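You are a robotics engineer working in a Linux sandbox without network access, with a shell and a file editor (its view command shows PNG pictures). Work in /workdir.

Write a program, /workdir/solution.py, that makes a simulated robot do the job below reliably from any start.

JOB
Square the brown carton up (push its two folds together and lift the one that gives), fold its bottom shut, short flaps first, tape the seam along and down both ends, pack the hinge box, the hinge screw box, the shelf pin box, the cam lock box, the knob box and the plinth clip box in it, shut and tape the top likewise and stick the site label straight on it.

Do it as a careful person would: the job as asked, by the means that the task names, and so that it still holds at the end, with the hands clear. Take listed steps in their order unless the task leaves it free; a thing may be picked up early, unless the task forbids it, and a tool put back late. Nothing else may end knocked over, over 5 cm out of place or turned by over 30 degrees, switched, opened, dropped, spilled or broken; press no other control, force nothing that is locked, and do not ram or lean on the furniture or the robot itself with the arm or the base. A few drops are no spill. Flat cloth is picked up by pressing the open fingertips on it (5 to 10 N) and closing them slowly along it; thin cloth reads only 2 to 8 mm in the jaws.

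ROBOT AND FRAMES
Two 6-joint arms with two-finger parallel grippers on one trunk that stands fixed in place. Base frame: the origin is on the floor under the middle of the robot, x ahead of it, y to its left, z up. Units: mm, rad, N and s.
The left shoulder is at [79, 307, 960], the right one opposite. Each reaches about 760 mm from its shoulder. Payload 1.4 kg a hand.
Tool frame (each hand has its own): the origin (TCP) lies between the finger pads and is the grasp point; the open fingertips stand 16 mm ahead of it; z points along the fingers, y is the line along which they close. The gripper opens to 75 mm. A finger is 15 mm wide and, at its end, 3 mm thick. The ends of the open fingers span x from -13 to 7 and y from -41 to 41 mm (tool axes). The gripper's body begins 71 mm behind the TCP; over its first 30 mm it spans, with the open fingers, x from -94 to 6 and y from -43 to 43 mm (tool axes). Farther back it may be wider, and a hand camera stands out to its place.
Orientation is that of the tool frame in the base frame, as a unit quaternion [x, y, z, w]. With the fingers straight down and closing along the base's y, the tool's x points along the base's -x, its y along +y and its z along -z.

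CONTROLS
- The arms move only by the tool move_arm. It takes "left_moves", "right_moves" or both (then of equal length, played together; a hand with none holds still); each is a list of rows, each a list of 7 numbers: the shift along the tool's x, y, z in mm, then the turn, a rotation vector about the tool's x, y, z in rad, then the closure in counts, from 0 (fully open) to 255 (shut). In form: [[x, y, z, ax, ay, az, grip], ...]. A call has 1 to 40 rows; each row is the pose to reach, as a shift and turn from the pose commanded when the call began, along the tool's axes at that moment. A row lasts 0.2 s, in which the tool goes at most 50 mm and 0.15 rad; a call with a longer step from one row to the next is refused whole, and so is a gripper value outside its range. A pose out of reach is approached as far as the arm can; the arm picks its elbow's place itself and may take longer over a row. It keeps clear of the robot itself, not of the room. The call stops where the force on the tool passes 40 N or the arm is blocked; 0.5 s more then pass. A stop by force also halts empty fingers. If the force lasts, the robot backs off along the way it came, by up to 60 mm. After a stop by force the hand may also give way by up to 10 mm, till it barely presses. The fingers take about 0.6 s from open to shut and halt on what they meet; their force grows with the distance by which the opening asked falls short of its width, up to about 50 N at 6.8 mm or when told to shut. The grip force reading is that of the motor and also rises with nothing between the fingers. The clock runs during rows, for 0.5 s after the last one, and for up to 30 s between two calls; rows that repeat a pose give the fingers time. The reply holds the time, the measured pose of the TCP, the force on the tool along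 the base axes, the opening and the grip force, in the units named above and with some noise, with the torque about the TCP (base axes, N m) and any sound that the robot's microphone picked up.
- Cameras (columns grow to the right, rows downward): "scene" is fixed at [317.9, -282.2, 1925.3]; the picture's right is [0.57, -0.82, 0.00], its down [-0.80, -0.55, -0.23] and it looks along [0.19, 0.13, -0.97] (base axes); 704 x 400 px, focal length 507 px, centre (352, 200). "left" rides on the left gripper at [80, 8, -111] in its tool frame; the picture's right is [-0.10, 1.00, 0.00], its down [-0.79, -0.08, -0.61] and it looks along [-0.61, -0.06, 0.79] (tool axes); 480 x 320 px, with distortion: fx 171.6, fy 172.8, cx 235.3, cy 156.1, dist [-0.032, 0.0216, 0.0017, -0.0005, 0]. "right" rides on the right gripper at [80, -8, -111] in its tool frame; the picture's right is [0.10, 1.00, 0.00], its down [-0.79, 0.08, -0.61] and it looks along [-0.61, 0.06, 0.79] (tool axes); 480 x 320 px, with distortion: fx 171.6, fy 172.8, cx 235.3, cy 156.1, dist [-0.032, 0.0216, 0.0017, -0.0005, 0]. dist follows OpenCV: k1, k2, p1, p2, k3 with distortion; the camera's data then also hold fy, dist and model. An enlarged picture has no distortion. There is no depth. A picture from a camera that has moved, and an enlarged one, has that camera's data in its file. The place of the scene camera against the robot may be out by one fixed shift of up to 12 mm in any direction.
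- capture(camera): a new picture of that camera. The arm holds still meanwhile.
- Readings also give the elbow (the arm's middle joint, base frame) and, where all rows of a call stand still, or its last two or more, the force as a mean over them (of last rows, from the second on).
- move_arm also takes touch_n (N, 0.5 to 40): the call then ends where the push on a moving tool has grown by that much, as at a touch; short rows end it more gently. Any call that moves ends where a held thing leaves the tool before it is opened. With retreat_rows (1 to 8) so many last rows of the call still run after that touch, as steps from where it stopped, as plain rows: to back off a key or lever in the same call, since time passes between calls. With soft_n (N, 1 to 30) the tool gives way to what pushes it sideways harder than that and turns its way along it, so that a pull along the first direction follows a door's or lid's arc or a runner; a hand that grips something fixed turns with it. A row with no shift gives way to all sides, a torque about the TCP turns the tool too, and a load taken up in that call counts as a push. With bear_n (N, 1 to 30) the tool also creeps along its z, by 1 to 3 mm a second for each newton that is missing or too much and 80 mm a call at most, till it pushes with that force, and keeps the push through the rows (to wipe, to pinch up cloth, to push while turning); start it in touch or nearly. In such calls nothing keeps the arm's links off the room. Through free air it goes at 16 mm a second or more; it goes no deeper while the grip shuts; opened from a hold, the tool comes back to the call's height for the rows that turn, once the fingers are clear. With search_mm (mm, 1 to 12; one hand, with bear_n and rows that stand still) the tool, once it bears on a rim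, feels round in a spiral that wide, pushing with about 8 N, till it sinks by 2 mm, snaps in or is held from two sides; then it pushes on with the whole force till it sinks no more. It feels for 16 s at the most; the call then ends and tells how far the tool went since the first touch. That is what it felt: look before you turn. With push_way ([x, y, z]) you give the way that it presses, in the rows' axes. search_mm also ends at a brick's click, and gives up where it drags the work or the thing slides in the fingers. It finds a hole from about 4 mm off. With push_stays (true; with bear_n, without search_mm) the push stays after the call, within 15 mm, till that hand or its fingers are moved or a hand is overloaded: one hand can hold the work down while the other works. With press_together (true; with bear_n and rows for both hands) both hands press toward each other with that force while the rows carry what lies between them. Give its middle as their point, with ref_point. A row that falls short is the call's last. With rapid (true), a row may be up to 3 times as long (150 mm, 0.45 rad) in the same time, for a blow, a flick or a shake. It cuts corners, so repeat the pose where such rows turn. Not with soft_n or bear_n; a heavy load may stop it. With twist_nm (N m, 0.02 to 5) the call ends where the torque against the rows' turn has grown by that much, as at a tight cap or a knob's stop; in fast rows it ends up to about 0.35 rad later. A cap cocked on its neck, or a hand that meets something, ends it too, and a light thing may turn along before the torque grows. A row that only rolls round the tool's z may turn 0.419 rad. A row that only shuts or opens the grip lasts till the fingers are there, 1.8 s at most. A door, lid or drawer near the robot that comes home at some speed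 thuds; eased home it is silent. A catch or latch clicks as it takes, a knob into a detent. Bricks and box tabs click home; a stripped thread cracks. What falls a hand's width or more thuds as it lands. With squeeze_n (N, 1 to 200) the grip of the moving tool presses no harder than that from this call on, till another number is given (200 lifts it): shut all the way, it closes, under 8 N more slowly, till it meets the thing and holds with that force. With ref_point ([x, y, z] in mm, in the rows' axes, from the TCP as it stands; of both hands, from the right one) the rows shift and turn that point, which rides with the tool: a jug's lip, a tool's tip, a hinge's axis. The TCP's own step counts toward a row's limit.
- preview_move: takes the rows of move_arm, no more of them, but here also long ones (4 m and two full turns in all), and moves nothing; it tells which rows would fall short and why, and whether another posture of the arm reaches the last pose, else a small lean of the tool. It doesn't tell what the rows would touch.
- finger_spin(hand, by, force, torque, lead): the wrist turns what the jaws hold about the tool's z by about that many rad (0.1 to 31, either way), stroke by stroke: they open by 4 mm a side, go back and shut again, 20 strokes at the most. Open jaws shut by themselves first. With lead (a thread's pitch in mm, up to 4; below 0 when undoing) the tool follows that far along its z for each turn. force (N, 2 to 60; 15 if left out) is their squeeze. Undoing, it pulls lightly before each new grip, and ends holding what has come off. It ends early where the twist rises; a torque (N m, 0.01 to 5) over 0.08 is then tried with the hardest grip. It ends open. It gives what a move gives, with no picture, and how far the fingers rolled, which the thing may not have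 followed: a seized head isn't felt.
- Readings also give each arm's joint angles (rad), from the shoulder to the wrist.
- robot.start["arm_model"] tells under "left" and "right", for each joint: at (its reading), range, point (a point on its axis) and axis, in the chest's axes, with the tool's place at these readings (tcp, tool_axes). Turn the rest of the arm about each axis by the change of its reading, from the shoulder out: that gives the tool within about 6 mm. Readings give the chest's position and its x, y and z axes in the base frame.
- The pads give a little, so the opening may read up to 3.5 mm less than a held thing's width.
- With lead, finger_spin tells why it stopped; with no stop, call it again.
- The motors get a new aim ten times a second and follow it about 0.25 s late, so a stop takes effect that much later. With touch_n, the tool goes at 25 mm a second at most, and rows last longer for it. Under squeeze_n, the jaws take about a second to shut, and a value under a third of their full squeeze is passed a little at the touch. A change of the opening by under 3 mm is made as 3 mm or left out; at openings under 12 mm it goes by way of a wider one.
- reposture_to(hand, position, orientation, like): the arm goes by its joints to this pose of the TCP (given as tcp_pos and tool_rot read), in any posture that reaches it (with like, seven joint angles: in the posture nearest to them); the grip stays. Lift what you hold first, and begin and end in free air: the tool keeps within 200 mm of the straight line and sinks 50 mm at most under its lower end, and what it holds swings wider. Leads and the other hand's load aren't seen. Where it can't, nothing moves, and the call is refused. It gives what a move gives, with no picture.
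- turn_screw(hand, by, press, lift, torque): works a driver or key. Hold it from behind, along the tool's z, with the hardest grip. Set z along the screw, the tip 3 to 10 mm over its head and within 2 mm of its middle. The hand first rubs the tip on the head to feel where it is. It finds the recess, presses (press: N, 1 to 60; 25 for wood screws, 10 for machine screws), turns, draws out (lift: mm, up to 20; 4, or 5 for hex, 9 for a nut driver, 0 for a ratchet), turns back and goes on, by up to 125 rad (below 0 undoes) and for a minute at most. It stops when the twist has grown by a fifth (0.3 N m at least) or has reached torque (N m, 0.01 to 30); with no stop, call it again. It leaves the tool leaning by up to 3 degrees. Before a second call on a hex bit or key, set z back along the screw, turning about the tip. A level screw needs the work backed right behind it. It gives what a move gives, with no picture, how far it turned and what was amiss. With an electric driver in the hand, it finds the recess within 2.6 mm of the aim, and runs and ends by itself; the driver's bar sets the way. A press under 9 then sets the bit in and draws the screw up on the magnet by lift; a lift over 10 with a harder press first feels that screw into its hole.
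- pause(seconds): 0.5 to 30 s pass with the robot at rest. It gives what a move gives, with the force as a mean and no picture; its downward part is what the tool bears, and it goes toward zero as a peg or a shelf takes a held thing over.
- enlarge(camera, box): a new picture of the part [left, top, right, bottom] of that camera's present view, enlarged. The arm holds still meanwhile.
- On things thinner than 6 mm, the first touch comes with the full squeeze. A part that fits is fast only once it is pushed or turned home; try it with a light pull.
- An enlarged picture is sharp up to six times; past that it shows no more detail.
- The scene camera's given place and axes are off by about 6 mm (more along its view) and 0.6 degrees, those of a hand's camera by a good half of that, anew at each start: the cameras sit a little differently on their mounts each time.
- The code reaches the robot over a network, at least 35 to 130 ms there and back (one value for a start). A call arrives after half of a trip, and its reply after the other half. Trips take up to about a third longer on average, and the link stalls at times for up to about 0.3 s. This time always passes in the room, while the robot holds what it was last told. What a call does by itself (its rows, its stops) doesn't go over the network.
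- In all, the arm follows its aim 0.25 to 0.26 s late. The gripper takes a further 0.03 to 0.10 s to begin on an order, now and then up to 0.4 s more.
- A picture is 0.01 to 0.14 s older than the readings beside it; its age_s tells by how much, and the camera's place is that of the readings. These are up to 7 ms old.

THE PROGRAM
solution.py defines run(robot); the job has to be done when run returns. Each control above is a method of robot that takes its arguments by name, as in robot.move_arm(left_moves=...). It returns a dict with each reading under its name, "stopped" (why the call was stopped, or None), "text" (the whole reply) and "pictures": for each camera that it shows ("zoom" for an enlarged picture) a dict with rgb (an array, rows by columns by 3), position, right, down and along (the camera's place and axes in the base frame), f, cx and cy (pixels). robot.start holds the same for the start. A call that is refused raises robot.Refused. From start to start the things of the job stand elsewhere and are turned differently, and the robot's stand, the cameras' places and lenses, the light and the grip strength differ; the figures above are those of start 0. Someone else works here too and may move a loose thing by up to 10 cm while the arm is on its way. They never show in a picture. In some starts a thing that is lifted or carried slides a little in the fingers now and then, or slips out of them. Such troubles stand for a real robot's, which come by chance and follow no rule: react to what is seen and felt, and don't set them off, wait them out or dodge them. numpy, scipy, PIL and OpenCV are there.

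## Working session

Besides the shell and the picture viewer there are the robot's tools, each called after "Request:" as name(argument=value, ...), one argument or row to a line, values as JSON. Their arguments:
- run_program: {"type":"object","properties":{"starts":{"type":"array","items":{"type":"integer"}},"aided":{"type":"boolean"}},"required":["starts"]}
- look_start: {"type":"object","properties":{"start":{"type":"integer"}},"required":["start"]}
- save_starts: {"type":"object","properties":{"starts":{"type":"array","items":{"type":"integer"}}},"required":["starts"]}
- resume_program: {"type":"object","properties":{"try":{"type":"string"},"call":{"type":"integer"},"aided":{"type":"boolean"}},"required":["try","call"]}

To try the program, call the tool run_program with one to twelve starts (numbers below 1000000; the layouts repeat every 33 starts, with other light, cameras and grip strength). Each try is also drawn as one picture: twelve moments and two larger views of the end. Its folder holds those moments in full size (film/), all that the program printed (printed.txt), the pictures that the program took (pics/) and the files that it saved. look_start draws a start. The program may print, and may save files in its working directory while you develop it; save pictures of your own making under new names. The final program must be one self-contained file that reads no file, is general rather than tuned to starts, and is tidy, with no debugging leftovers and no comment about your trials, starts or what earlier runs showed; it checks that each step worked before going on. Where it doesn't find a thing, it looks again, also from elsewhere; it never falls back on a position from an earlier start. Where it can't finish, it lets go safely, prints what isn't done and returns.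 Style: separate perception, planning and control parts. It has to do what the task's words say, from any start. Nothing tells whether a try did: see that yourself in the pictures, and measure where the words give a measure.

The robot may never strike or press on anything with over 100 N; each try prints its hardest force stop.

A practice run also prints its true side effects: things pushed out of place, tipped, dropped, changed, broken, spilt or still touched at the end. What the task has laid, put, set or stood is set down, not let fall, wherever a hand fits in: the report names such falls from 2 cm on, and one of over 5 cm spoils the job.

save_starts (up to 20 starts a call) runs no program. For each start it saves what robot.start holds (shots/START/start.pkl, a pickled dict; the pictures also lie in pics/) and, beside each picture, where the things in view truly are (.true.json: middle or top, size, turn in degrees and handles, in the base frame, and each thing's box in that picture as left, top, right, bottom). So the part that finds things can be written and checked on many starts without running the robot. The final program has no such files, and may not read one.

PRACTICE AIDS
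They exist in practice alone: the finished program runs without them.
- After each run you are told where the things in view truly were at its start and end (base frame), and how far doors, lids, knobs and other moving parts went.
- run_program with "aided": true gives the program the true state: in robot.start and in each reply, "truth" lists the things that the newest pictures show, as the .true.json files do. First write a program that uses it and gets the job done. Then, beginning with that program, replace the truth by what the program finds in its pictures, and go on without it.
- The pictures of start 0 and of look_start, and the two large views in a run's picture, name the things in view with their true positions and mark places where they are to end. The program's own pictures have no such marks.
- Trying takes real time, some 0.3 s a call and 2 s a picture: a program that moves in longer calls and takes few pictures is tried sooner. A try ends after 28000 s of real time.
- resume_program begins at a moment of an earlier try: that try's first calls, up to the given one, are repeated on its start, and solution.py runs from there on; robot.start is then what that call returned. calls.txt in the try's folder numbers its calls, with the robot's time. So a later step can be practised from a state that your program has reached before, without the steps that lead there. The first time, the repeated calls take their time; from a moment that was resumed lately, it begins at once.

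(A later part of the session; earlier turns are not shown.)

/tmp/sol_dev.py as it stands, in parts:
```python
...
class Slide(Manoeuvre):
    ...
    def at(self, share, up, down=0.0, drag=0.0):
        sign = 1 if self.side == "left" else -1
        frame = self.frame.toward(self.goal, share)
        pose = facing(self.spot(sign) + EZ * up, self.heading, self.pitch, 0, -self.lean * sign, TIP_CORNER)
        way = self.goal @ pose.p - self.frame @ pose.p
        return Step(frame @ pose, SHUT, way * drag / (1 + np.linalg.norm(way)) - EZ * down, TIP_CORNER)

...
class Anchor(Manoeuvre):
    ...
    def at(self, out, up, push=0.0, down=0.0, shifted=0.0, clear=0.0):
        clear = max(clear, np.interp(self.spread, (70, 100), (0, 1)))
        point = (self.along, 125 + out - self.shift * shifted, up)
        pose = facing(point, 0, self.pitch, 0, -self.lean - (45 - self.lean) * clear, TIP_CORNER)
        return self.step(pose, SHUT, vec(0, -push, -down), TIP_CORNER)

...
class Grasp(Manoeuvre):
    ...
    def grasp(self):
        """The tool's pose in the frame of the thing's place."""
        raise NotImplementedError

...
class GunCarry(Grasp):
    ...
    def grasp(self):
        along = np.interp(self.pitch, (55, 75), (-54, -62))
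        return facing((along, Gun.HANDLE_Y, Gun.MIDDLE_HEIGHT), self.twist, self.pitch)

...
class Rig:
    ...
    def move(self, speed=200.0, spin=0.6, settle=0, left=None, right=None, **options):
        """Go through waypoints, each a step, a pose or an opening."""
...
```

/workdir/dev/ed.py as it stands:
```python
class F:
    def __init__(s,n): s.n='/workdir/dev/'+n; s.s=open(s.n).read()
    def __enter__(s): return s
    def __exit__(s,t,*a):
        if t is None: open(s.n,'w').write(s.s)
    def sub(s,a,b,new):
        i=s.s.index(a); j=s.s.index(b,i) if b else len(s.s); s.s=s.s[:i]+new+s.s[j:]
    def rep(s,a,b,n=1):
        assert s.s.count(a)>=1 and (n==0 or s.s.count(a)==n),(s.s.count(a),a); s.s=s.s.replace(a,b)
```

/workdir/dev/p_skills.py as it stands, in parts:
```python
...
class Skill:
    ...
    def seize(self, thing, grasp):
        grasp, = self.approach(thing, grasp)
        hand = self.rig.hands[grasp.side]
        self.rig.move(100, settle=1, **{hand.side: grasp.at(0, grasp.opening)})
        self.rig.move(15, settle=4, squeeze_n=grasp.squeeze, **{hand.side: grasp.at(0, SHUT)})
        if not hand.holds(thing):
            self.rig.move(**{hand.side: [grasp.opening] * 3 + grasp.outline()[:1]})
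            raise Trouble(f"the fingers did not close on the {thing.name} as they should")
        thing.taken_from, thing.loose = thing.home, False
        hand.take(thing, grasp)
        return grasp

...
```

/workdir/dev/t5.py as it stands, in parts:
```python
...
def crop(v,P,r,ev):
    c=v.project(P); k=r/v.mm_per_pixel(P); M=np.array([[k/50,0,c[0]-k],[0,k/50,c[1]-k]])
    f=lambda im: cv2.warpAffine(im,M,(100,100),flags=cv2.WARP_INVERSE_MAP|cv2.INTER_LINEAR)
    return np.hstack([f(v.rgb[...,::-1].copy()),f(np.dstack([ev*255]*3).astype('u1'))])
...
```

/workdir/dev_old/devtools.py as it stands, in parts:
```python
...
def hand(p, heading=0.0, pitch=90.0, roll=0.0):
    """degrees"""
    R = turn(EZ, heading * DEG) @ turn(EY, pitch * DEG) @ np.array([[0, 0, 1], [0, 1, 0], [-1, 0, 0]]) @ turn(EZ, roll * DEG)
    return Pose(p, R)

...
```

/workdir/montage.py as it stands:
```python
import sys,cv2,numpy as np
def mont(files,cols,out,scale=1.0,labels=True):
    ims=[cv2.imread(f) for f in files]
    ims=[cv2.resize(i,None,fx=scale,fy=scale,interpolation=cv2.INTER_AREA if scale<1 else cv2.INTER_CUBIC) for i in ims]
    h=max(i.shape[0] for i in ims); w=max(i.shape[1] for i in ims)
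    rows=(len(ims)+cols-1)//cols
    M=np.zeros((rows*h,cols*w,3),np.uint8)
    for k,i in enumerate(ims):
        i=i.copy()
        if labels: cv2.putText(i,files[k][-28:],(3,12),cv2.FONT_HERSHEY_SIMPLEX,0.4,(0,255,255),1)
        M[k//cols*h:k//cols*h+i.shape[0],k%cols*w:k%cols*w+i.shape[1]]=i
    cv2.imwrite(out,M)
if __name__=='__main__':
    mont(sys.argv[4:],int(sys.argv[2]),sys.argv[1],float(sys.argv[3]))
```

View /workdir/runs/107_start61/film.png

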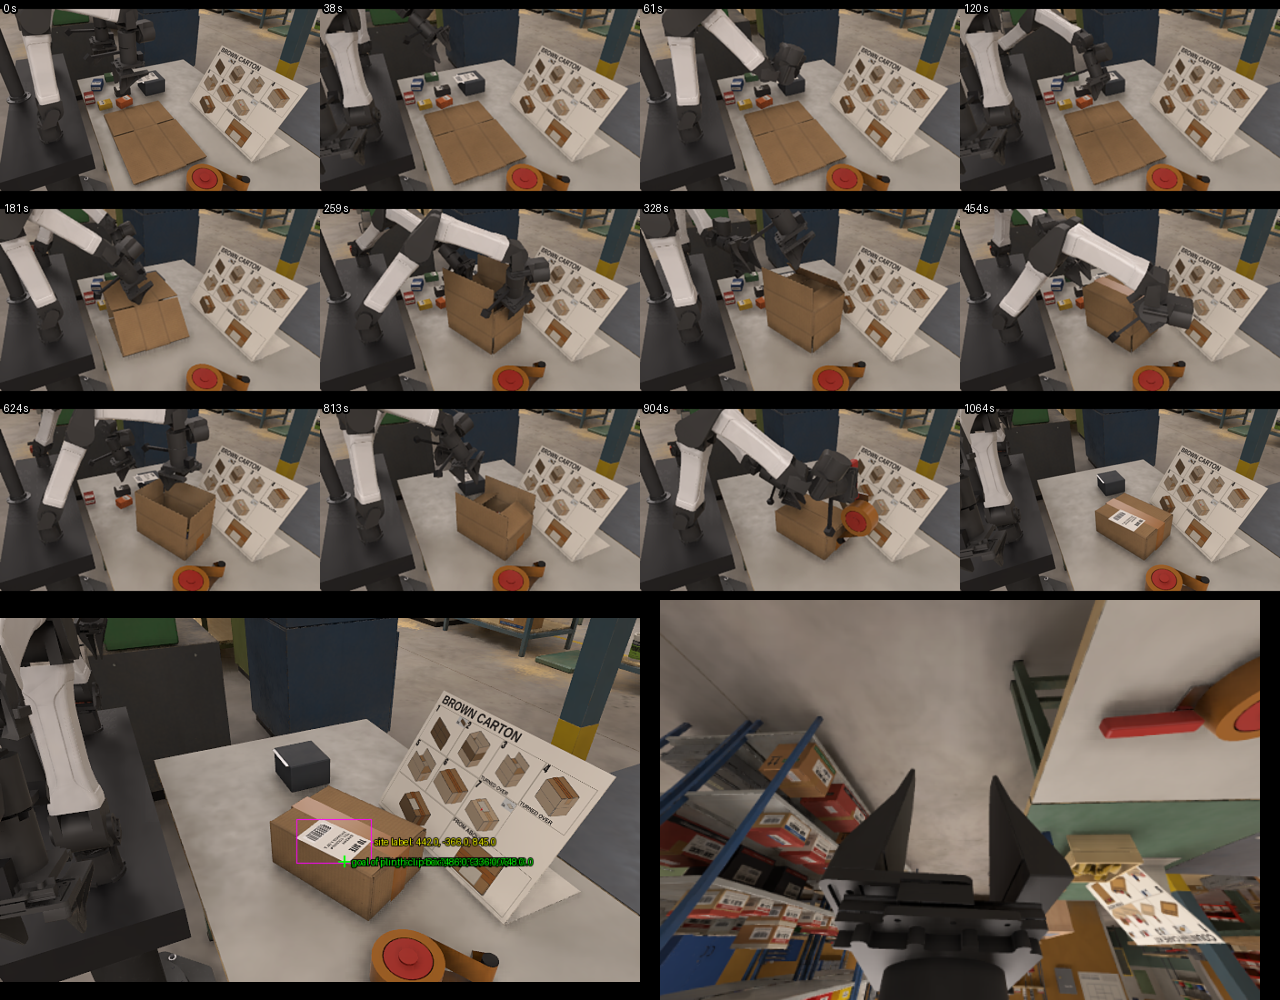

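```bash
cd /workdir; sed -n 112,139p runs/107_start61/calls.txt | tr '\n' ';'; echo; echo; sed -n 345,392p runs/107_start61/calls.txt | tr '\n' ';'; ls runs/107_start61/pics | wc -l;  ls runs/107_start61/pics | grep png | tr '\n' ' ' | cut -c1-3000
```

```text
112 214.6 s enlarge;113 216.1 s move_arm;114 218.2 s move_arm;115 219.5 s move_arm;116 221.2 s move_arm;117 222.6 s move_arm;118 224.3 s move_arm;119 224.4 s enlarge;120 224.6 s enlarge;121 231.0 s move_arm;122 234.1 s move_arm;123 234.2 s enlarge;124 234.4 s enlarge;125 234.5 s enlarge;126 236.2 s move_arm;127 240.2 s move_arm;128 243.5 s move_arm;129 247.1 s move_arm;130 252.2 s move_arm;131 253.9 s move_arm;132 258.8 s move_arm;133 261.6 s move_arm;134 264.1 s move_arm;135 266.2 s move_arm;136 266.3 s enlarge;137 266.5 s enlarge;138 266.6 s enlarge;139 270.8 s move_arm;

345 601.1 s enlarge;346 601.2 s enlarge;347 603.0 s move_arm;348 606.1 s move_arm;349 607.9 s move_arm;350 612.7 s move_arm;351 612.8 s enlarge;352 613.0 s enlarge;353 613.1 s enlarge;354 615.6 s move_arm;355 617.4 s move_arm;356 620.5 s move_arm;357 623.8 s move_arm;358 623.9 s enlarge;359 624.0 s enlarge;360 625.9 s move_arm;361 629.0 s move_arm;362 630.8 s move_arm;363 631.9 s move_arm;364 634.1 s move_arm;365 635.8 s move_arm;366 635.9 s enlarge;367 636.1 s enlarge;368 639.1 s move_arm;369 642.4 s move_arm;370 642.5 s enlarge;371 642.7 s enlarge;372 642.9 s enlarge;373 644.8 s move_arm;374 645.7 s move_arm;375 647.5 s move_arm;376 649.4 s move_arm;377 649.5 s enlarge;378 649.7 s enlarge;379 649.8 s enlarge;380 650.4 s enlarge;381 653.8 s move_arm;382 654.6 s reposture_to;383 657.1 s move_arm;384 658.0 s reposture_to;385 658.1 s enlarge;386 658.2 s enlarge;387 658.4 s enlarge;388 660.6 s move_arm;389 663.1 s move_arm;390 665.0 s move_arm;391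 666.0 s move_arm;392 668.3 s move_arm;456
000_left.png 000_right.png 000_scene.png 006_zoom.png 007_zoom.png 008_zoom.png 009_zoom.png 014_zoom.png 018_zoom.png 023_zoom.png 027_zoom.png 030_zoom.png 034_zoom.png 037_zoom.png 041_zoom.png 047_zoom.png 050_zoom.png 054_zoom.png 058_zoom.png 061_zoom.png 066_zoom.png 070_zoom.png 074_zoom.png 081_zoom.png 082_zoom.png 083_zoom.png 088_zoom.png 089_zoom.png 090_zoom.png 095_zoom.png 096_zoom.png 097_zoom.png 098_zoom.png 116_zoom.png 117_zoom.png 118_zoom.png 120_zoom.png 121_zoom.png 122_zoom.png 123_zoom.png 131_zoom.png 132_zoom.png 133_zoom.png 135_zoom.png 136_zoom.png 144_zoom.png 145_zoom.png 149_zoom.png 150_zoom.png 151_zoom.png 164_zoom.png 165_zoom.png 166_zoom.png 172_zoom.png 173_zoom.png 174_zoom.png 178_zoom.png 179_zoom.png 180_zoom.png 184_zoom.png 185_zoom.png 186_zoom.png 194_zoom.png 195_zoom.png 196_zoom.png 198_zoom.png 199_zoom.png 205_zoom.png 206_zoom.png 211_zoom.png 212_zoom.png 217_zoom.png 218_zoom.png 219_zoom.png 225_zoom.png 226_zoom.png 227_zoom.png 228_zoom.png 229_zoom.png 230_zoom.png 235_zoom.png 236_zoom.png 240_zoom.png 245_zoom.png 246_zoom.png 247_zoom.png 256_zoom.png 273_zoom.png 288_zoom.png 293_zoom.png 294_zoom.png 295_zoom.png 296_zoom.png 301_zoom.png 304_zoom.png 305_zoom.png 306_zoom.png 307_zoom.png 314_zoom.png 315_zoom.png 316_zoom.png 318_zoom.png 319_zoom.png 320_zoom.png 326_zoom.png 327_zoom.png 328_zoom.png 333_zoom.png 334_zoom.png 335_zoom.png 341_zoom.png 342_zoom.png 348_zoom.png 349_zoom.png 356_zoom.png 357_zoom.png 360_zoom.png 361_zoom.png 362_zoom.png 368_zoom.png 369_zoom.png 374_zoom.png 375_zoom.png 383_zoom.png 384_zoom.png 387_zoom.png 388_zoom.png 389_zoom.png 394_zoom.png 395_zoom.png 396_zoom.png 401_zoom.png 402_zoom.png 410_zoom.png 411_zoom.png 414_zoom.png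 415_zoom.png 416_zoom.png 421_zoom.png 422_zoom.png 423_zoom.png 424_zoom.png 430_zoom.png 431_zoom.png 432_zoom.png 439_zoom.png 440_zoom.png 441_zoom.png 444_zoom.png 445_zoom.png 446_zoom.png 451_zoom.png 452_zoom.png 453_zoom.png 459_zoom.png 460_zoom.png 461_zoom.png 466_zoom.png 467_zoom.png 468_zoom.png 474_zoom.png 475_zoom.png 483_zoom.png 484_zoom.png 487_zoom.png 488_zoom.png 489_zoom.png 494_zoom.png 495_zoom.png 496_zoom.png 503_zoom.png 504_zoom.png 505_zoom.png 515_zoom.png 516_zoom.png 517_zoom.png 521_zoom.png 522_zoom.png 523_zoom.png 527_zoom.png 528_zoom.png 529_zoom.png 532_zoom.png 533_zoom.png 543_zoom.png 544_zoom.png 547_zoom.png 548_zoom.png 549_zoom.png 555_zoom.png 556_zoom.png 557_zoom.png 562_zoom.png 563_zoom.png 564_zoom.png 565_zoom.png 566_zoom.png 567_zoom.png 572_zoom.png 573_zoom.png 576_zoom.png 581_zoom.png 582_zoom.png 583_zoom.png 592_zoom.png 608_zoom.png 623_zoom.png 626_zoom.png 627_zoom.png 632_zoom.png 633_zoom.png 634_zoom.png 635_zoom.png 638_zoom.png 639_zoom.png 643_zoom.png 644_zoom.png 645_zoom.png 652_zoom.png 653_zoom.png 654_zoom.png 655_zoom.png 656_zoom.png 657_zoom.png 659_zoom.png 660_zoom.png 667_zoom.png 668_zoom.png 
```

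```bash
cd /workdir; cat > /workdir/callpics.py <<'E'
import sys,glob,subprocess
run=sys.argv[1]; calls=list(map(int,sys.argv[2:]))
en=[int(l.split()[0]) for l in open(f'/workdir/runs/{run}/calls.txt') if 'enlarge' in l]
pics=sorted(glob.glob(f'/workdir/runs/{run}/pics/*_zoom.png'))
m=dict(zip(en,pics)); print(len(en),len(pics))
fs=[m[c] for c in calls if c in m]; print(fs)
subprocess.run(['python3','/workdir/montage.py','/tmp/m.png','3','0.8',*fs])
E
python3 callpics.py 107_start61 370 371 372 377 378 379 385 386 387
```

```text
225 225
['/workdir/runs/107_start61/pics/414_zoom.png', '/workdir/runs/107_start61/pics/415_zoom.png', '/workdir/runs/107_start61/pics/416_zoom.png', '/workdir/runs/107_start61/pics/421_zoom.png', '/workdir/runs/107_start61/pics/422_zoom.png', '/workdir/runs/107_start61/pics/423_zoom.png', '/workdir/runs/107_start61/pics/430_zoom.png', '/workdir/runs/107_start61/pics/431_zoom.png', '/workdir/runs/107_start61/pics/432_zoom.png']
```

View /tmp/m.png

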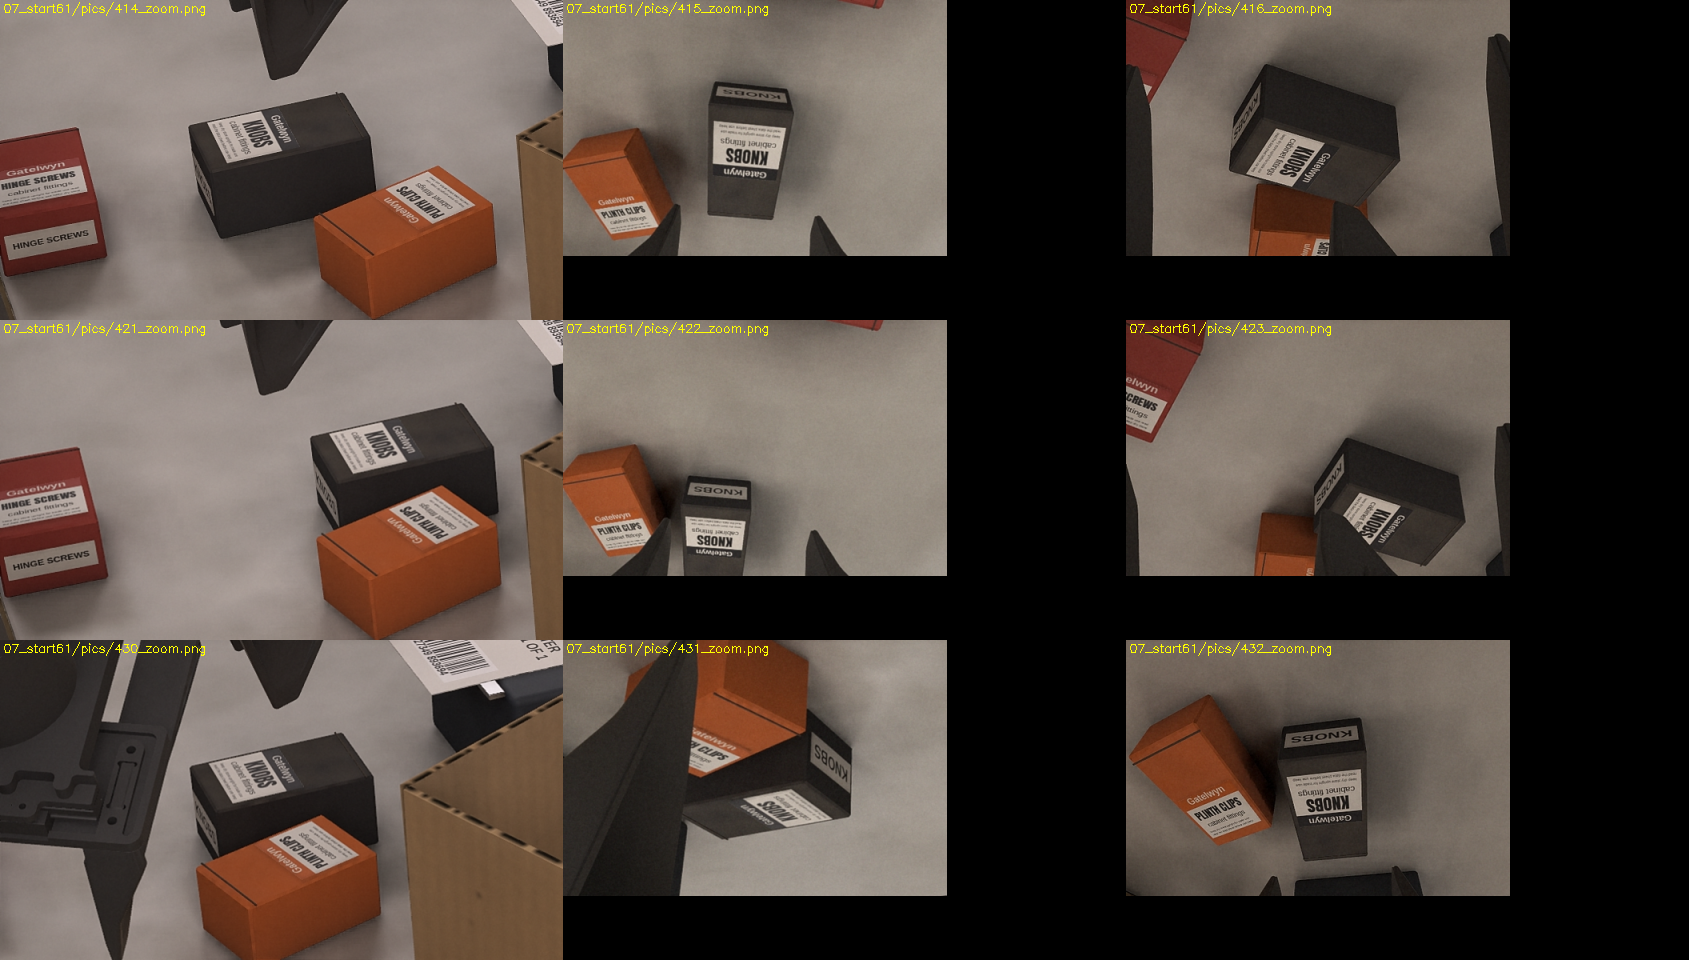

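```bash
cd /workdir; ls runs/107_start58/film; python3 - <<'E'
from PIL import Image
ims=[Image.open(f'/workdir/runs/107_start{s}/film.png').crop((0,610,640,990)) for s in (32,55,56,57,58,64,80,61)]
W,H=ims[0].size
m=Image.new('RGB',(W*3,H*3))
for i,im in enumerate(ims): m.paste(im,((i%3)*W,(i//3)*H))
m.save('/tmp/m.png')
E
```

```text
00_0s.png
01_37s.png
02_65s.png
03_121s.png
04_176s.png
05_254s.png
06_318s.png
07_446s.png
08_615s.png
09_800s.png
10_888s.png
11_1031s.png
```

View /tmp/m.png

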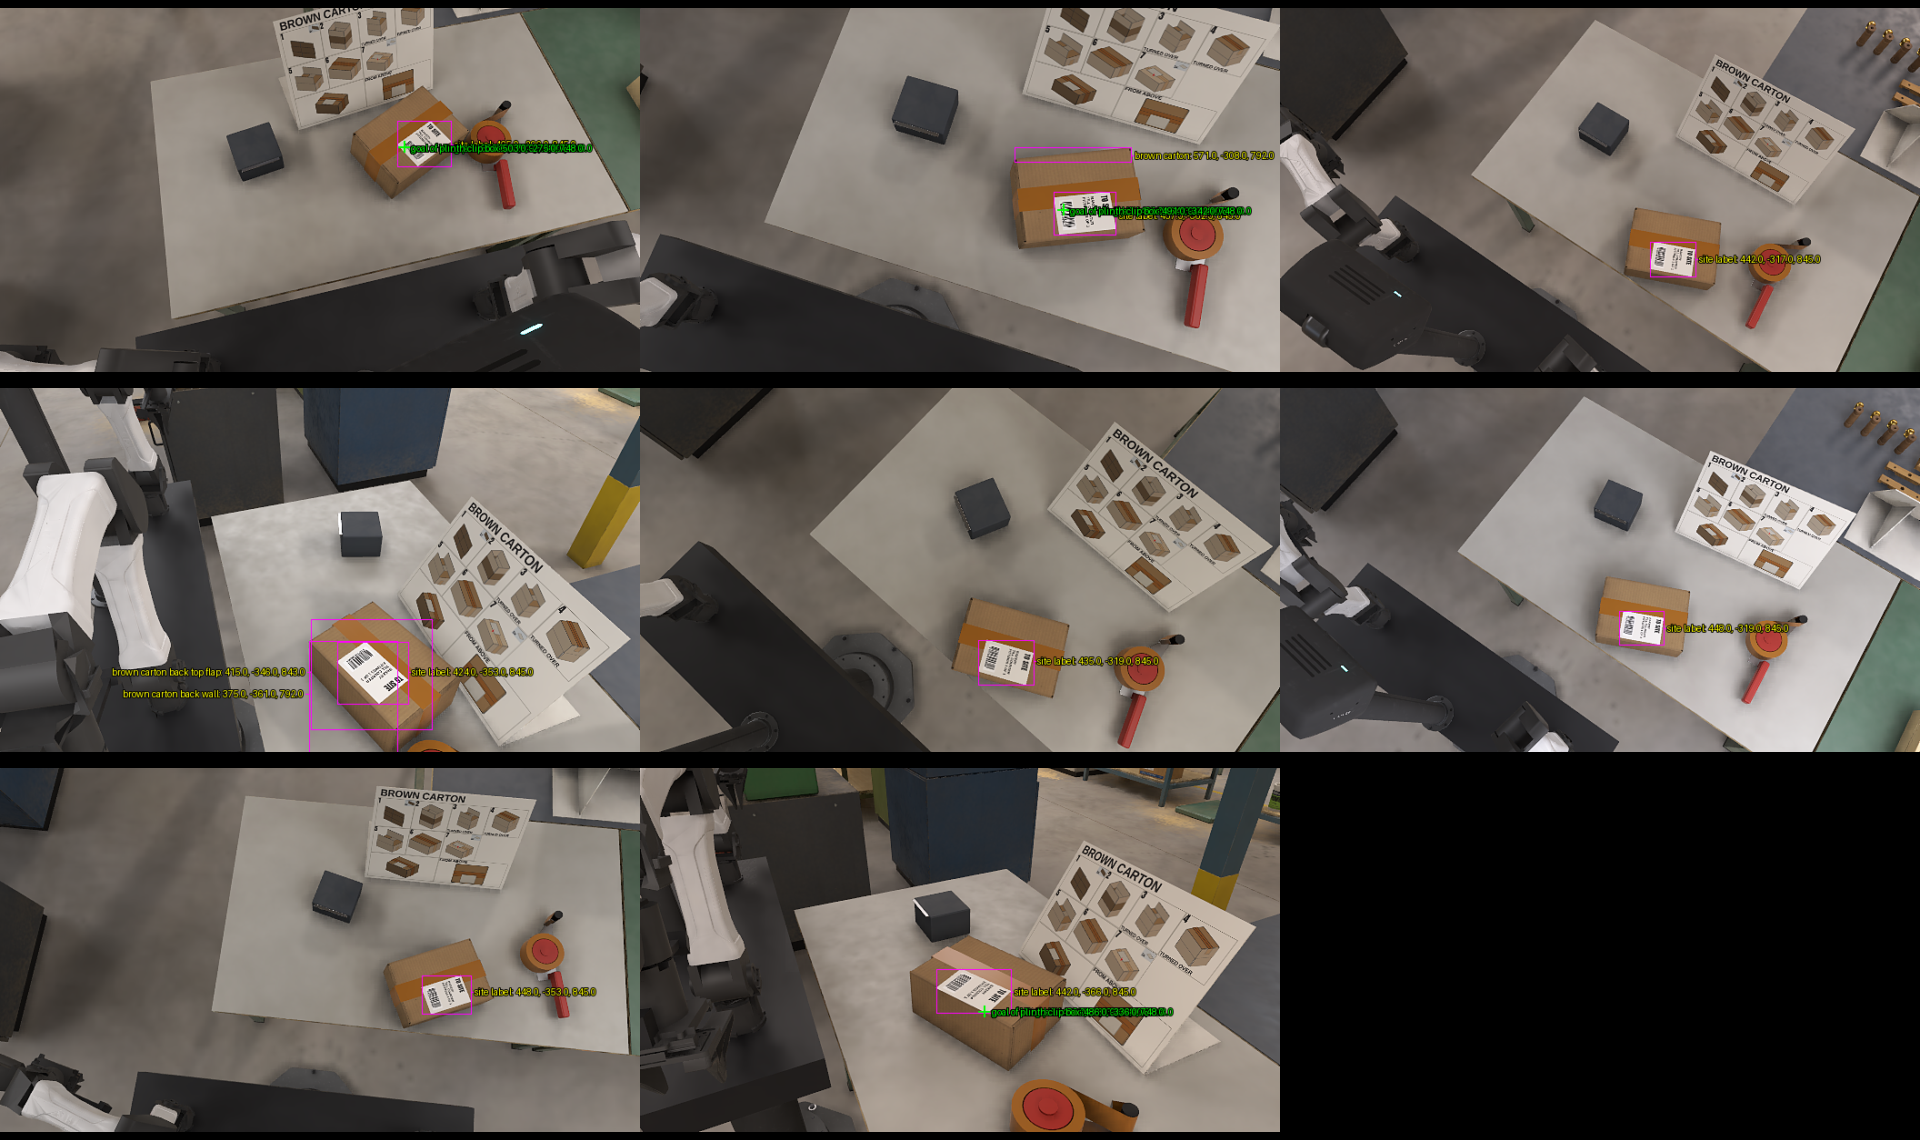

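```bash
cd /workdir; ls; ls *.png *.jpg 2>/dev/null; grep -n "class HangingLabel" -A45 dev/e_things.py; grep -n "class Label" -A40 dev/e_things.py | head -60; grep -n "class Lay\|class Peel\|class Dab\|class Stick\|class LabelGrasp" dev/g_moves.py
```

```text
__pycache__
callpics.py
dev
dev_bak1
dev_bak2
dev_bak3
dev_bak4
dev_bak5
dev_bak6
dev_bak7
dev_old
ends.py
montage.py
pics
runs
shots
solution.py
start0
381:class HangingLabel(Label):
382-    """The label as it hangs in a curve from fingers of some pitch."""
383-
384-    enough, vaguest, height_doubt = 0.7, 5.0, 2.0
385-
386-    def __init__(self, place, pitch):
387-        super().__init__()
388-        self.place, self.shape = place, []
389-        start = Pose(self.PINCH, turn(EY, pitch * DEG)) @ (-18, 0, 0)
390-        for length, bend in ((28, 0), (32, 12), (54, 18)):
391-            strip = Pose(start, turn(EY, (pitch + bend * math.cos(pitch * DEG)) * DEG))
392-            self.shape.append(strip @ cuboid((0, -38, 0), (length, 38, 0.3)))
393-            start = strip @ (length, 0, 0)
394-
395-    def sights(self, views):
396-        """Only from above does it stand out against what is behind it."""
397-        above = self.corners()[:, 2].max() + 60
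398-        return super().sights([view for view in views if view.pose.p[2] > above] or views)
399-
400-
401-class Card(Thing):
402-    """The leaning instruction card, known by its brown drawings; x points to its back."""
403-
404-    LEAN = Pose((0, 0, 0), turn(EY, 27 * DEG))
405-    DRAWINGS = ((148, 226), (49, 234), (-52, 237), (-151, 239),
406-                (148, 142), (49, 145), (-52, 135), (100, 53), (-102, 49))
407-    grid = 4.0
408-
409-    def __init__(self):
410-        disc = Pose.aimed((0, 0, 0), EX, EY) @ ring(28)
411-        super().__init__("instruction card", [self.LEAN @ (disc + (0, y, z)) for y, z in self.DRAWINGS])
412-
413-    def evidence(self, view):
414-        red, blue, _ = view.tone
415-        return (ramp(red, 0.02, 0.06) * ramp(blue, -0.03, -0.09)).astype(np.float32)
416-
417-    def blocks(self):
418-        return [Block(self.place @ self.LEAN, (-5, -215, 0), (60, 215, 302))]
419-
420-
421-def table_colour(views, height):
422-    """The colour of the table: the commonest light grey where the work lies."""
423-    colours = []
424-    for view in views:
425-        pixels = view.project(plane_grid(Pose((500, -170, height)), (130, 420), 6))
426-        colours.append(sample(view.rgb, pixels)[sample(view.hidden, pixels, 1.0) < 0.1].astype(float))
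349:class Label(Thing):
350-    """The site label on its feeder; x runs along it, away from its free end."""
351-
352-    HEIGHT = 75.0
353-    FEEDER = (-34, -61, 0), (86, 61, 75)
354-    PINCH, FREE_LENGTH = vec(-39, 0, 75), 94.0
355-    width, enough = 0.5, 0.5
356-
357-    def __init__(self):
358-        super().__init__("site label", [cuboid((-57, -38, self.HEIGHT), (57, 38, self.HEIGHT + 0.3))])
359-
360-    def evidence(self, view):
361-        """White paper, with its print filled in."""
362-        red, blue, light = view.tone
363-        paper = ramp(light, -0.45, 0.15) * ramp(np.hypot(red, blue), 0.25, 0.15)
364-        size = 2 * round(3.0 / view.mm_per_pixel(view.at_height(view.size / 2, 800))) + 1
365-        return cv2.morphologyEx(paper.astype(np.float32), cv2.MORPH_CLOSE, np.ones((min(size, 21),) * 2, np.uint8))
366-
367-    def blocks(self):
368-        return [Block(self.place, (-57, -38, 70), (0, 38, 76))]
369-
370-    @staticmethod
371-    def droop(pitch):
372-        """The slope (degrees) at which it hangs from fingers of this pitch."""
373-        return pitch + 14 * math.cos(pitch * DEG)
374-
375-    def load(self, place):
376-        """The label as the load of a hand in whose tool frame it has this place."""
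377-        centres = [self.PINCH + (x, y, -x / 2) for x in (20, 60) for y in (-20, 20)]
378-        return Load(placed(place, balls_at(centres, 28)), 0.01)
379-
380-
381-class HangingLabel(Label):
382-    """The label as it hangs in a curve from fingers of some pitch."""
383-
384-    enough, vaguest, height_doubt = 0.7, 5.0, 2.0
385-
386-    def __init__(self, place, pitch):
387-        super().__init__()
388-        self.place, self.shape = place, []
389-        start = Pose(self.PINCH, turn(EY, pitch * DEG)) @ (-18, 0, 0)
455:class LayDown(Manoeuvre):
591:class LabelGrasp(Grasp):
636:class Dab(Manoeuvre):
```

```bash
cd /workdir; sed -n '/^class LabelGrasp\|^class Peel/,$p' dev/g_moves.py; sed -n '/def labelling/,$p' dev/h_planner.py
```

```text
class LabelGrasp(Grasp):
    """By the faces of the label's free end, which the fingers bend up by the pitch."""

    choices = dict(pitch=(15, 25, 35, 5, 45))
    opening, rise, squeeze = 26.0, 100.0, 25.0

    def pinching(self, shift):
        level = facing((0, 0, 0), self.twist, 0, self.roll, part=TIP_CORNER)
        return tilted(Label.PINCH + shift, EY, self.pitch) @ level

    def grasp(self):
        return self.pinching((0, 0, 0))

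    def at(self, up, opening, back=0.0):
        return self.step(self.pinching((-back, 0, up + self.pitch / 4 * (opening == SHUT))), opening)

    def outline(self):
        return [self.at(0, self.opening, 35), self.at(0, self.opening, 8), self.at(self.rise, SHUT)]


class LabelLaying(LabelGrasp):
    """Sets the far end of the hanging label on its place, which is the frame, and lowers the rest."""

    choices = dict(pitch=(25, 35, 45))

    def reach(self, slope, up=0.0):
        """Where the fingers are, from their place on the flat label, when the label rises to them at this slope."""
        length = Label.FREE_LENGTH - np.interp(slope, (10, 30), (3, 0))
        return vec(Label.FREE_LENGTH - length * cos(slope), 0, length * sin(slope) + up)

    def hover(self):
        return self.reach(Label.droop(self.pitch), 30)

    def lowering(self):
        slopes = np.linspace(Label.droop(self.pitch), 10, 5)
        return [self.step(self.pinching(self.reach(slope)), SHUT) for slope in slopes]

    def leaving(self):
        rows = (0, 0), (32, 0), (45, 30)
        return [self.step(self.pinching(self.reach(10, up) - EX * back), 12) for back, up in rows]

    def outline(self):
        return [self.step(self.pinching(self.hover()), SHUT), *self.leaving()]


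class Dab(Manoeuvre):
    """The right fingertips press the label on, from its middle outward; the frame lies on the label."""

    choices = dict(pitch=(80, 70, 60), roll=(90, -90))

    def at(self, across, along, up, force=0.0):
        return self.step(facing((across, along, up + 2), 0, self.pitch, self.roll, part=TIP), SHUT, -EZ * force)

    def dabs(self):
        spots = [(across, sign * along) for along in (7, 21, 35, 49) for sign in (1, -1) for across in (20, -20)]
        rows = (12, 0), (0, 7), (0, 7), (0, 7), (12, 0), (12, 0)
        return [self.at(*spot, up, force) for spot in spots for up, force in rows]

    def outline(self):
        return [self.at(0, 0, 45), *(self.at(across, along, 0, 7) for across in (20, -20) for along in (49, -49))]
    def labelling(self):
        """How to take the label, and how to lay it along the seam on the near half of the carton's top."""
        world = self.world
        close_work = self.supposing(carton=world.carton.supposed(place=world.carton.place.moved(-6 * EZ)))

        @functools.cache
        def suited(side, twist, roll, way):
            place = world.carton.top() @ Pose.flat(-37, 0, 2 - Label.HEIGHT, way * DEG)
            hold = dict(side=side, twist=twist, roll=roll)
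            grasp = self.suit(LabelGrasp(world.label.place, **hold), world.label)
            return grasp, close_work.suit(LabelLaying(place, **hold))

        options = [("left", 0, 90, -90), ("left", 0, -90, -90), ("left", -15, 90, -90), ("left", -30, 90, -90),
                   ("right", -45, 90, 90), ("right", -60, 90, 90), ("right", -30, 90, 90), ("right", 0, -90, -90)]
        best, _ = choose(options, lambda option: ease_of_all(*suited(*option)),
                         lambda option: 0.04 * options.index(option))
        return suited(*best)

    def dabbing(self):
        label, carton = self.world.label, self.world.carton
        return self.suit(Dab(Pose.flat(*label.place.p[:2], carton.top().p[2] + 2, carton.place.yaw)), carton)
```

```bash
cd /workdir; grep -n "HALF_WIDTH, \|HALF_WIDTH =" dev/e_things.py | head -3; ls pics | head -30; python3 - <<'E'
from PIL import Image
im=Image.open('/workdir/runs/107_start55/pics/009_zoom.png'); print(im.size)
im.resize((im.width*2,im.height*2),Image.LANCZOS).save('/tmp/m.png')
E
```

```text
193:    HALF_LENGTH, HALF_WIDTH, HALF_HEIGHT, FLAP = 122.0, 87.0, 51.0, 85.0
270:        return np.all(np.abs(self.place.inv() @ point)[:2] < (self.HALF_WIDTH, self.HALF_LENGTH))
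(704, 400)
```

View /tmp/m.png

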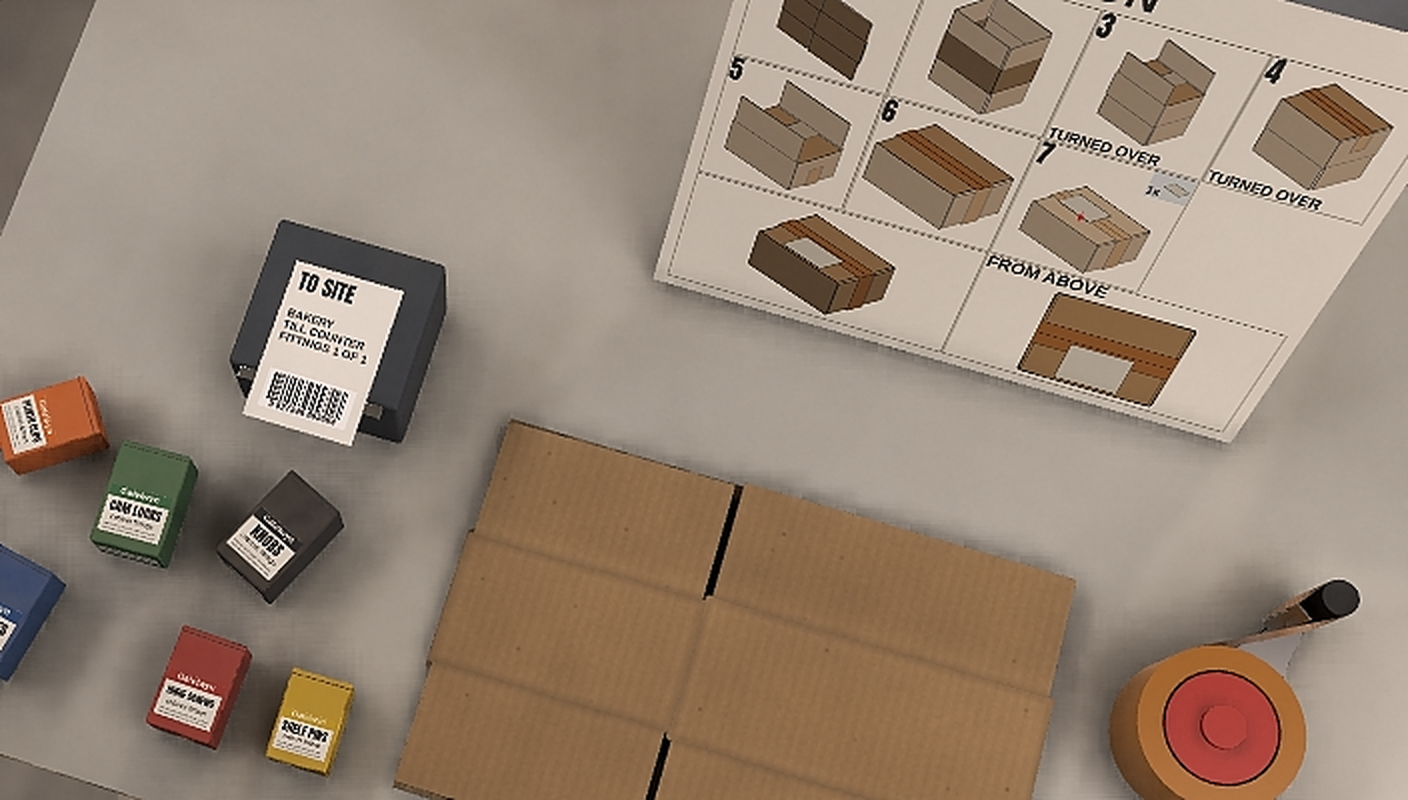

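```bash
cd /workdir/dev; export OMP_NUM_THREADS=1; python3 - <<'E'
exec(open('/workdir/dev/ed.py').read())
with F('p_skills.py') as f:
    f.rep('self.rig.move(100, settle=1, **{hand.side: grasp.at(0, grasp.opening)})','self.rig.move(60, settle=1, **{hand.side: grasp.at(0, grasp.opening)})')
E
cat exp/s.py; cat sy.sh; cat build.py; ls ../runs/102_start28/*.pkl | head -30; grep -n "cp_19\|step 19" ../runs/102_start{28,31,6}/log.txt
```

```text
LAST = 13
#!/bin/bash
# sy.sh FIRST LAST
cd /workdir/dev; python3 build.py exp/a.py; cp ../solution.py /tmp/sol_dev.py; python3 build.py final
export OMP_NUM_THREADS=1 SOL=/tmp/sol_dev.py
if [ $1 = -v ]; then python3 synth.py "$@"; exit; fi
M=$((($1+$2)/2)); python3 synth.py $1 $M > /tmp/s1.txt 2>&1 & python3 synth.py $M $2 > /tmp/s2.txt 2>&1; wait
cat /tmp/s1.txt /tmp/s2.txt > /tmp/s.txt; echo "$(grep -c ' ok ' /tmp/s.txt) ok of $(wc -l < /tmp/s.txt)"; grep -vE " ok [0-9]+s [NS]*$" /tmp/s.txt | sed 's/the hands have no room to work on the/NOROOM/g' | cut -c1-200
import sys,glob
# usage: build.py exp.py [checkpoint.pkl]   |  build.py final
parts=sorted(glob.glob('/workdir/dev/[a-z]_*.py'))
src=''.join(open(p).read() for p in parts)
if sys.argv[1]=='final':
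    src=''.join(l for l in src.splitlines(True) if not l.rstrip().endswith('# dev'))
else:
    src+=open('/workdir/dev/devtools.py').read()+'\nRESUME = %r\n'%([open(a,'rb').read() for a in sys.argv[2:]],)+open(sys.argv[1]).read()
compile(src,'solution.py','exec')
open('/workdir/solution.py','w').write(src)
../runs/102_start28/cp_01.pkl
../runs/102_start28/cp_02.pkl
../runs/102_start28/cp_03.pkl
../runs/102_start28/cp_04.pkl
../runs/102_start28/cp_05.pkl
../runs/102_start28/cp_06.pkl
../runs/102_start28/cp_07.pkl
../runs/102_start28/cp_08.pkl
../runs/102_start28/cp_09.pkl
../runs/102_start28/cp_10.pkl
../runs/102_start28/cp_11.pkl
../runs/102_start28/cp_12.pkl
../runs/102_start28/cp_13.pkl
../runs/102_start28/cp_14.pkl
../runs/102_start28/cp_15.pkl
../runs/102_start28/cp_16.pkl
../runs/102_start28/cp_17.pkl
../runs/102_start28/cp_18.pkl
../runs/102_start28/cp_19.pkl
../runs/102_start28/cp_20.pkl
../runs/102_start28/cp_21.pkl
../runs/102_start28/cp_22.pkl
../runs/102_start28/saw_0062.pkl
../runs/102_start28/saw_0068.pkl
../runs/102_start28/saw_0074.pkl
../runs/102_start28/saw_0079.pkl
../runs/102_start28/saw_0096.pkl
../runs/102_start28/saw_0101.pkl
../runs/102_start28/saw_0110.pkl
../runs/102_start28/saw_0115.pkl
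```

```bash
cd /workdir/dev; export OMP_NUM_THREADS=1; echo "LAST = 99" > exp/s.py; time ./sy.sh 0 33; python3 build.py exp/s.py ../runs/102_start28/cp_19.pkl; grep -n "stick the label" ../runs/102_start{28,31,6}/log.txt
```

```text
30 ok of 30
real	3m19.249s
user	6m26.400s
sys	0m1.016s
```

```bash
cd /workdir/dev; grep -n "^=\|^#\|STEP\|cp " ../runs/102_start28/log.txt | tail -8; cat devtools.py | head -120
```

```text
234:== checkpoint 15 call 463 t745 -> bend_short_flaps
246:== checkpoint 16 call 484 t785 -> tuck_left_flap
255:== checkpoint 17 call 498 t802 -> crease_far_flap
264:== checkpoint 18 call 516 t832 -> seal
327:== checkpoint 19 call 597 t950 -> stick
336:== checkpoint 20 call 612 t974 -> smooth
343:== checkpoint 21 call 632 t1026 -> return_gun
348:== checkpoint 22 call 646 t1040


# ---------------- development aids (not part of the final program) ----------------
import traceback, pickle, json, time, sys, io, zlib
np.set_printoptions(precision=1, suppress=True, linewidth=170)
_LOG = ['']; DRY = False; STRICT = False; _G = globals()
def log(*a):
    _LOG.append(' '.join(f'{x:.2f}' if isinstance(x, float) else str(x) for x in a))
    with open('log.txt', 'w') as f: f.write('\n'.join(_LOG) + '\n')
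def I(v): return ','.join(str(int(round(x))) for x in v)

class Spy:
    def __init__(self, robot, n0=0):
        self._r = robot; self.n = n0; self.Refused = robot.Refused; self.start = robot.start
        self.truth = {t['name']: t for t in robot.start.get('truth', [])}; self.fresh = list(self.truth); self.clock = 0
    def __getattr__(self, name):
        f = getattr(self._r, name)
        def call(**k):
            r = f(**k); self.n += 1
            self.clock = r.get('clock', self.clock)
            if r.get('truth'):
                self.truth.update({t['name']: t for t in r['truth']}); self.fresh = [t['name'] for t in r['truth']]
            extra = [l for l in r['text'].split('\n') if not l.startswith(('clock', 'left_', 'right_', 'chest', 'taken', 'left joints', 'right joints', 'stops so far'))]
            if extra and name not in ('enlarge',): log('   !!', self.n, ' | '.join(extra).replace('; the commanded pose is now the measured one','').replace(', approached as far as the arm can',''))
            if r.get('stopped') and STRICT: raise RuntimeError(r['stopped'])
            return r
        return call

class _P(pickle.Pickler):
    def persistent_id(self, o):
        if isinstance(o, type) and _G.get(o.__name__) is o and o.__name__ != 'Rotation': return o.__name__
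        if isinstance(o, Spy): return 'ROBOT'
def dumps(o):
    b = io.BytesIO(); _P(b).dump(o); return zlib.compress(b.getvalue(), 3)
def loads(b, robot=None):
    class U(pickle.Unpickler):
        def persistent_load(self, k): return robot if k == 'ROBOT' else _G[k]
    return U(io.BytesIO(zlib.decompress(b))).load()

def checkpoint(job, name):
    job.rig.note(job.rig.robot.pause(seconds=0.5))
    for v in job.eyes.wide.values(): v.rgb = None
    with open(f'cp_{name}.pkl', 'wb') as f: f.write(dumps((job.rig.robot.n, job)))
    log('== checkpoint', name, 'call', job.rig.robot.n, f't{job.rig.robot.clock:.0f}')

def begin(robot):
    spy = Spy(robot)
    if not RESUME: job = Job(spy)
    else:
        spy.n, job = min((loads(b, spy) for b in RESUME), key=lambda c: sum(math.dist(h.read.p, robot.start[s + '_tcp_pos']) for s, h in c[1].rig.hands.items())); job.equip(); job.planner.rated = {}; vars(job.world.carton).setdefault('sealed', False); [vars(h).setdefault('thing', None) for h in job.rig.hands.values()]; job.world.boxes.sort(key=lambda b: [k[0] for k in Box.KINDS].index(b.name))
    _G['JOB'] = job
    return job

def st(tag, sides=SIDES):
    rig = JOB.rig
    log(f'[{rig.robot.n}] {tag}', *[f'| {s[0]} tip {I(h.at @ TIP)} lag {I(h.at.p - h.aim.p)} push {I(h.push())} g{h.gap:.1f}' for s, h in rig.hands.items() if s in sides])

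def zoom(centre, radius, camera='scene'):
    v = JOB.eyes.whole(camera); c = np.array(centre, float)
    return JOB.eyes.view(camera, [c + v.pose.R[:, 1] * radius, c - v.pose.R[:, 1] * radius])

def carton_truth():
    r = JOB.rig.robot; T = r.truth; out = []
    for n in sorted(r.fresh):
        t = T[n]
        if n == 'brown carton': out.append(f"carton {I(t['centre'])} yaw {t['yaw']} tilt {t['tilt']}")
        elif 'carton' in n and 'now' in t and (abs(t['now']) > 1.5): out.append(''.join(w[0] for w in n.split()[2:]) + f" {t['now']:.0f}")
    if out: log('    truth:', ', '.join(out))

def why(P, m, *touched, balls=None):
    arm = P.arms[m.side]; w = P.world; worst = (9, '')
    groups = {'table': w.blocks()[:1], 'stand': list(w.STAND), **{t.name[:6]: t.blocks() for t in w.things() if t.name not in [x.name for x in touched]}}
    for k, s in enumerate(m.outline()):
        r = arm.room(s.pose); q = arm.joints(s.pose)
        worst = min(worst, (r / 12 / DEG, f'step{k} joints {None if q is None else I(q / DEG)}'))
        if q is None: continue
        worst = min(worst, (arm.room(arm.aim(s, m.load())) / 6 / DEG, f'step{k} aim'))
        B = arm_balls(arm, q, np.vstack([hand_balls(s.opening), m.load().balls])); want = wanted_gaps(B)
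        for n, b in groups.items():
            g = Obstacles(b).gaps(B); i = np.argmin(g / want); worst = min(worst, (g[i] / want[i], f'step{k} ball{i} {n} {g[i]:.0f}mm'))
        if balls is not None:
            g = Obstacles(w.STAND[:1], balls).gaps(B); i = np.argmin(g / want); worst = min(worst, (g[i] / want[i] + 1e-6, f'step{k} ball{i} balls {g[i]:.0f}mm'))
    return worst[1]
def dm(m): return type(m).__name__ + '(' + ' '.join(f'{getattr(m, k, None)}' for k in m.choices) + f') {m.ease:.2f}'

PEEK = True; SAVE = True
def peek(centre=None, radius=230):
    if PEEK and not DRY and JOB.world.carton.place:
        c = JOB.world.carton; v = zoom(c.place.p + (0, 0, 100) if centre is None else centre, radius); carton_truth()
        cv2.imwrite(f'peek_{JOB.rig.robot.n:04d}.jpg', v.rgb[..., ::-1])
def overlay(v,things=(),scale=1.0,hid=True):
    im=v.rgb[...,::-1].copy()
    if hid: im[v.hidden>0.5]=(im[v.hidden>0.5]*0.7+np.array([70,0,70])).clip(0,255)
    for t in things:
        if t.place:
            for s in t.solids():
                p=v.project(t.place@s)
                if np.abs(p).max()<5000: cv2.polylines(im,[cv2.convexHull((p*8).round().astype(np.int32))],True,(0,255,0),1,cv2.LINE_AA,3)
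    return cv2.resize(im,None,fx=scale,fy=scale,interpolation=cv2.INTER_AREA)
def seen(t, was, views, last, fits):
    extra = f' spread {t.spread / DEG:.0f} flaps {I(t.flaps / DEG)}' if isinstance(t, Carton) else ''
    text = f'  saw {t.name} by {"".join(v.camera[0] for v in views)} {last} ' + (f'at {I(t.place.p[:2])}/{t.place.yaw / DEG:.0f} moved {I(t.place.p[:2] - was.p[:2])}/{(t.place.yaw - was.yaw) / DEG:.1f}{extra}' if fits else 'FAILED')
    if 'JOB' not in _G: return print(text)
    n = JOB.rig.robot.n; log(f'[{n}]' + text)
    if SAVE:
        cv2.imwrite(f'saw_{n:04d}.jpg', np.hstack([overlay(v, [t], 320 / v.size[1]) for v in views]))
        slim = [copy.copy(v) for v in views]
        for v in slim: vars(v).pop('tone', None)
        open(f'saw_{n:04d}.pkl', 'wb').write(dumps((t.supposed(place=was), slim)))
FIRST = None; LAST = 99
def dev_step(job, k, step):
    if k < (getattr(job, 'at_step', 0) if FIRST is None else FIRST) or k > LAST + 1: return False
    if k > getattr(job, 'at_step', 0): job.at_step = k; checkpoint(job, f'{k:02d}'); _LOG[-1] += ' -> ' + step.__name__
    return k <= LAST
```

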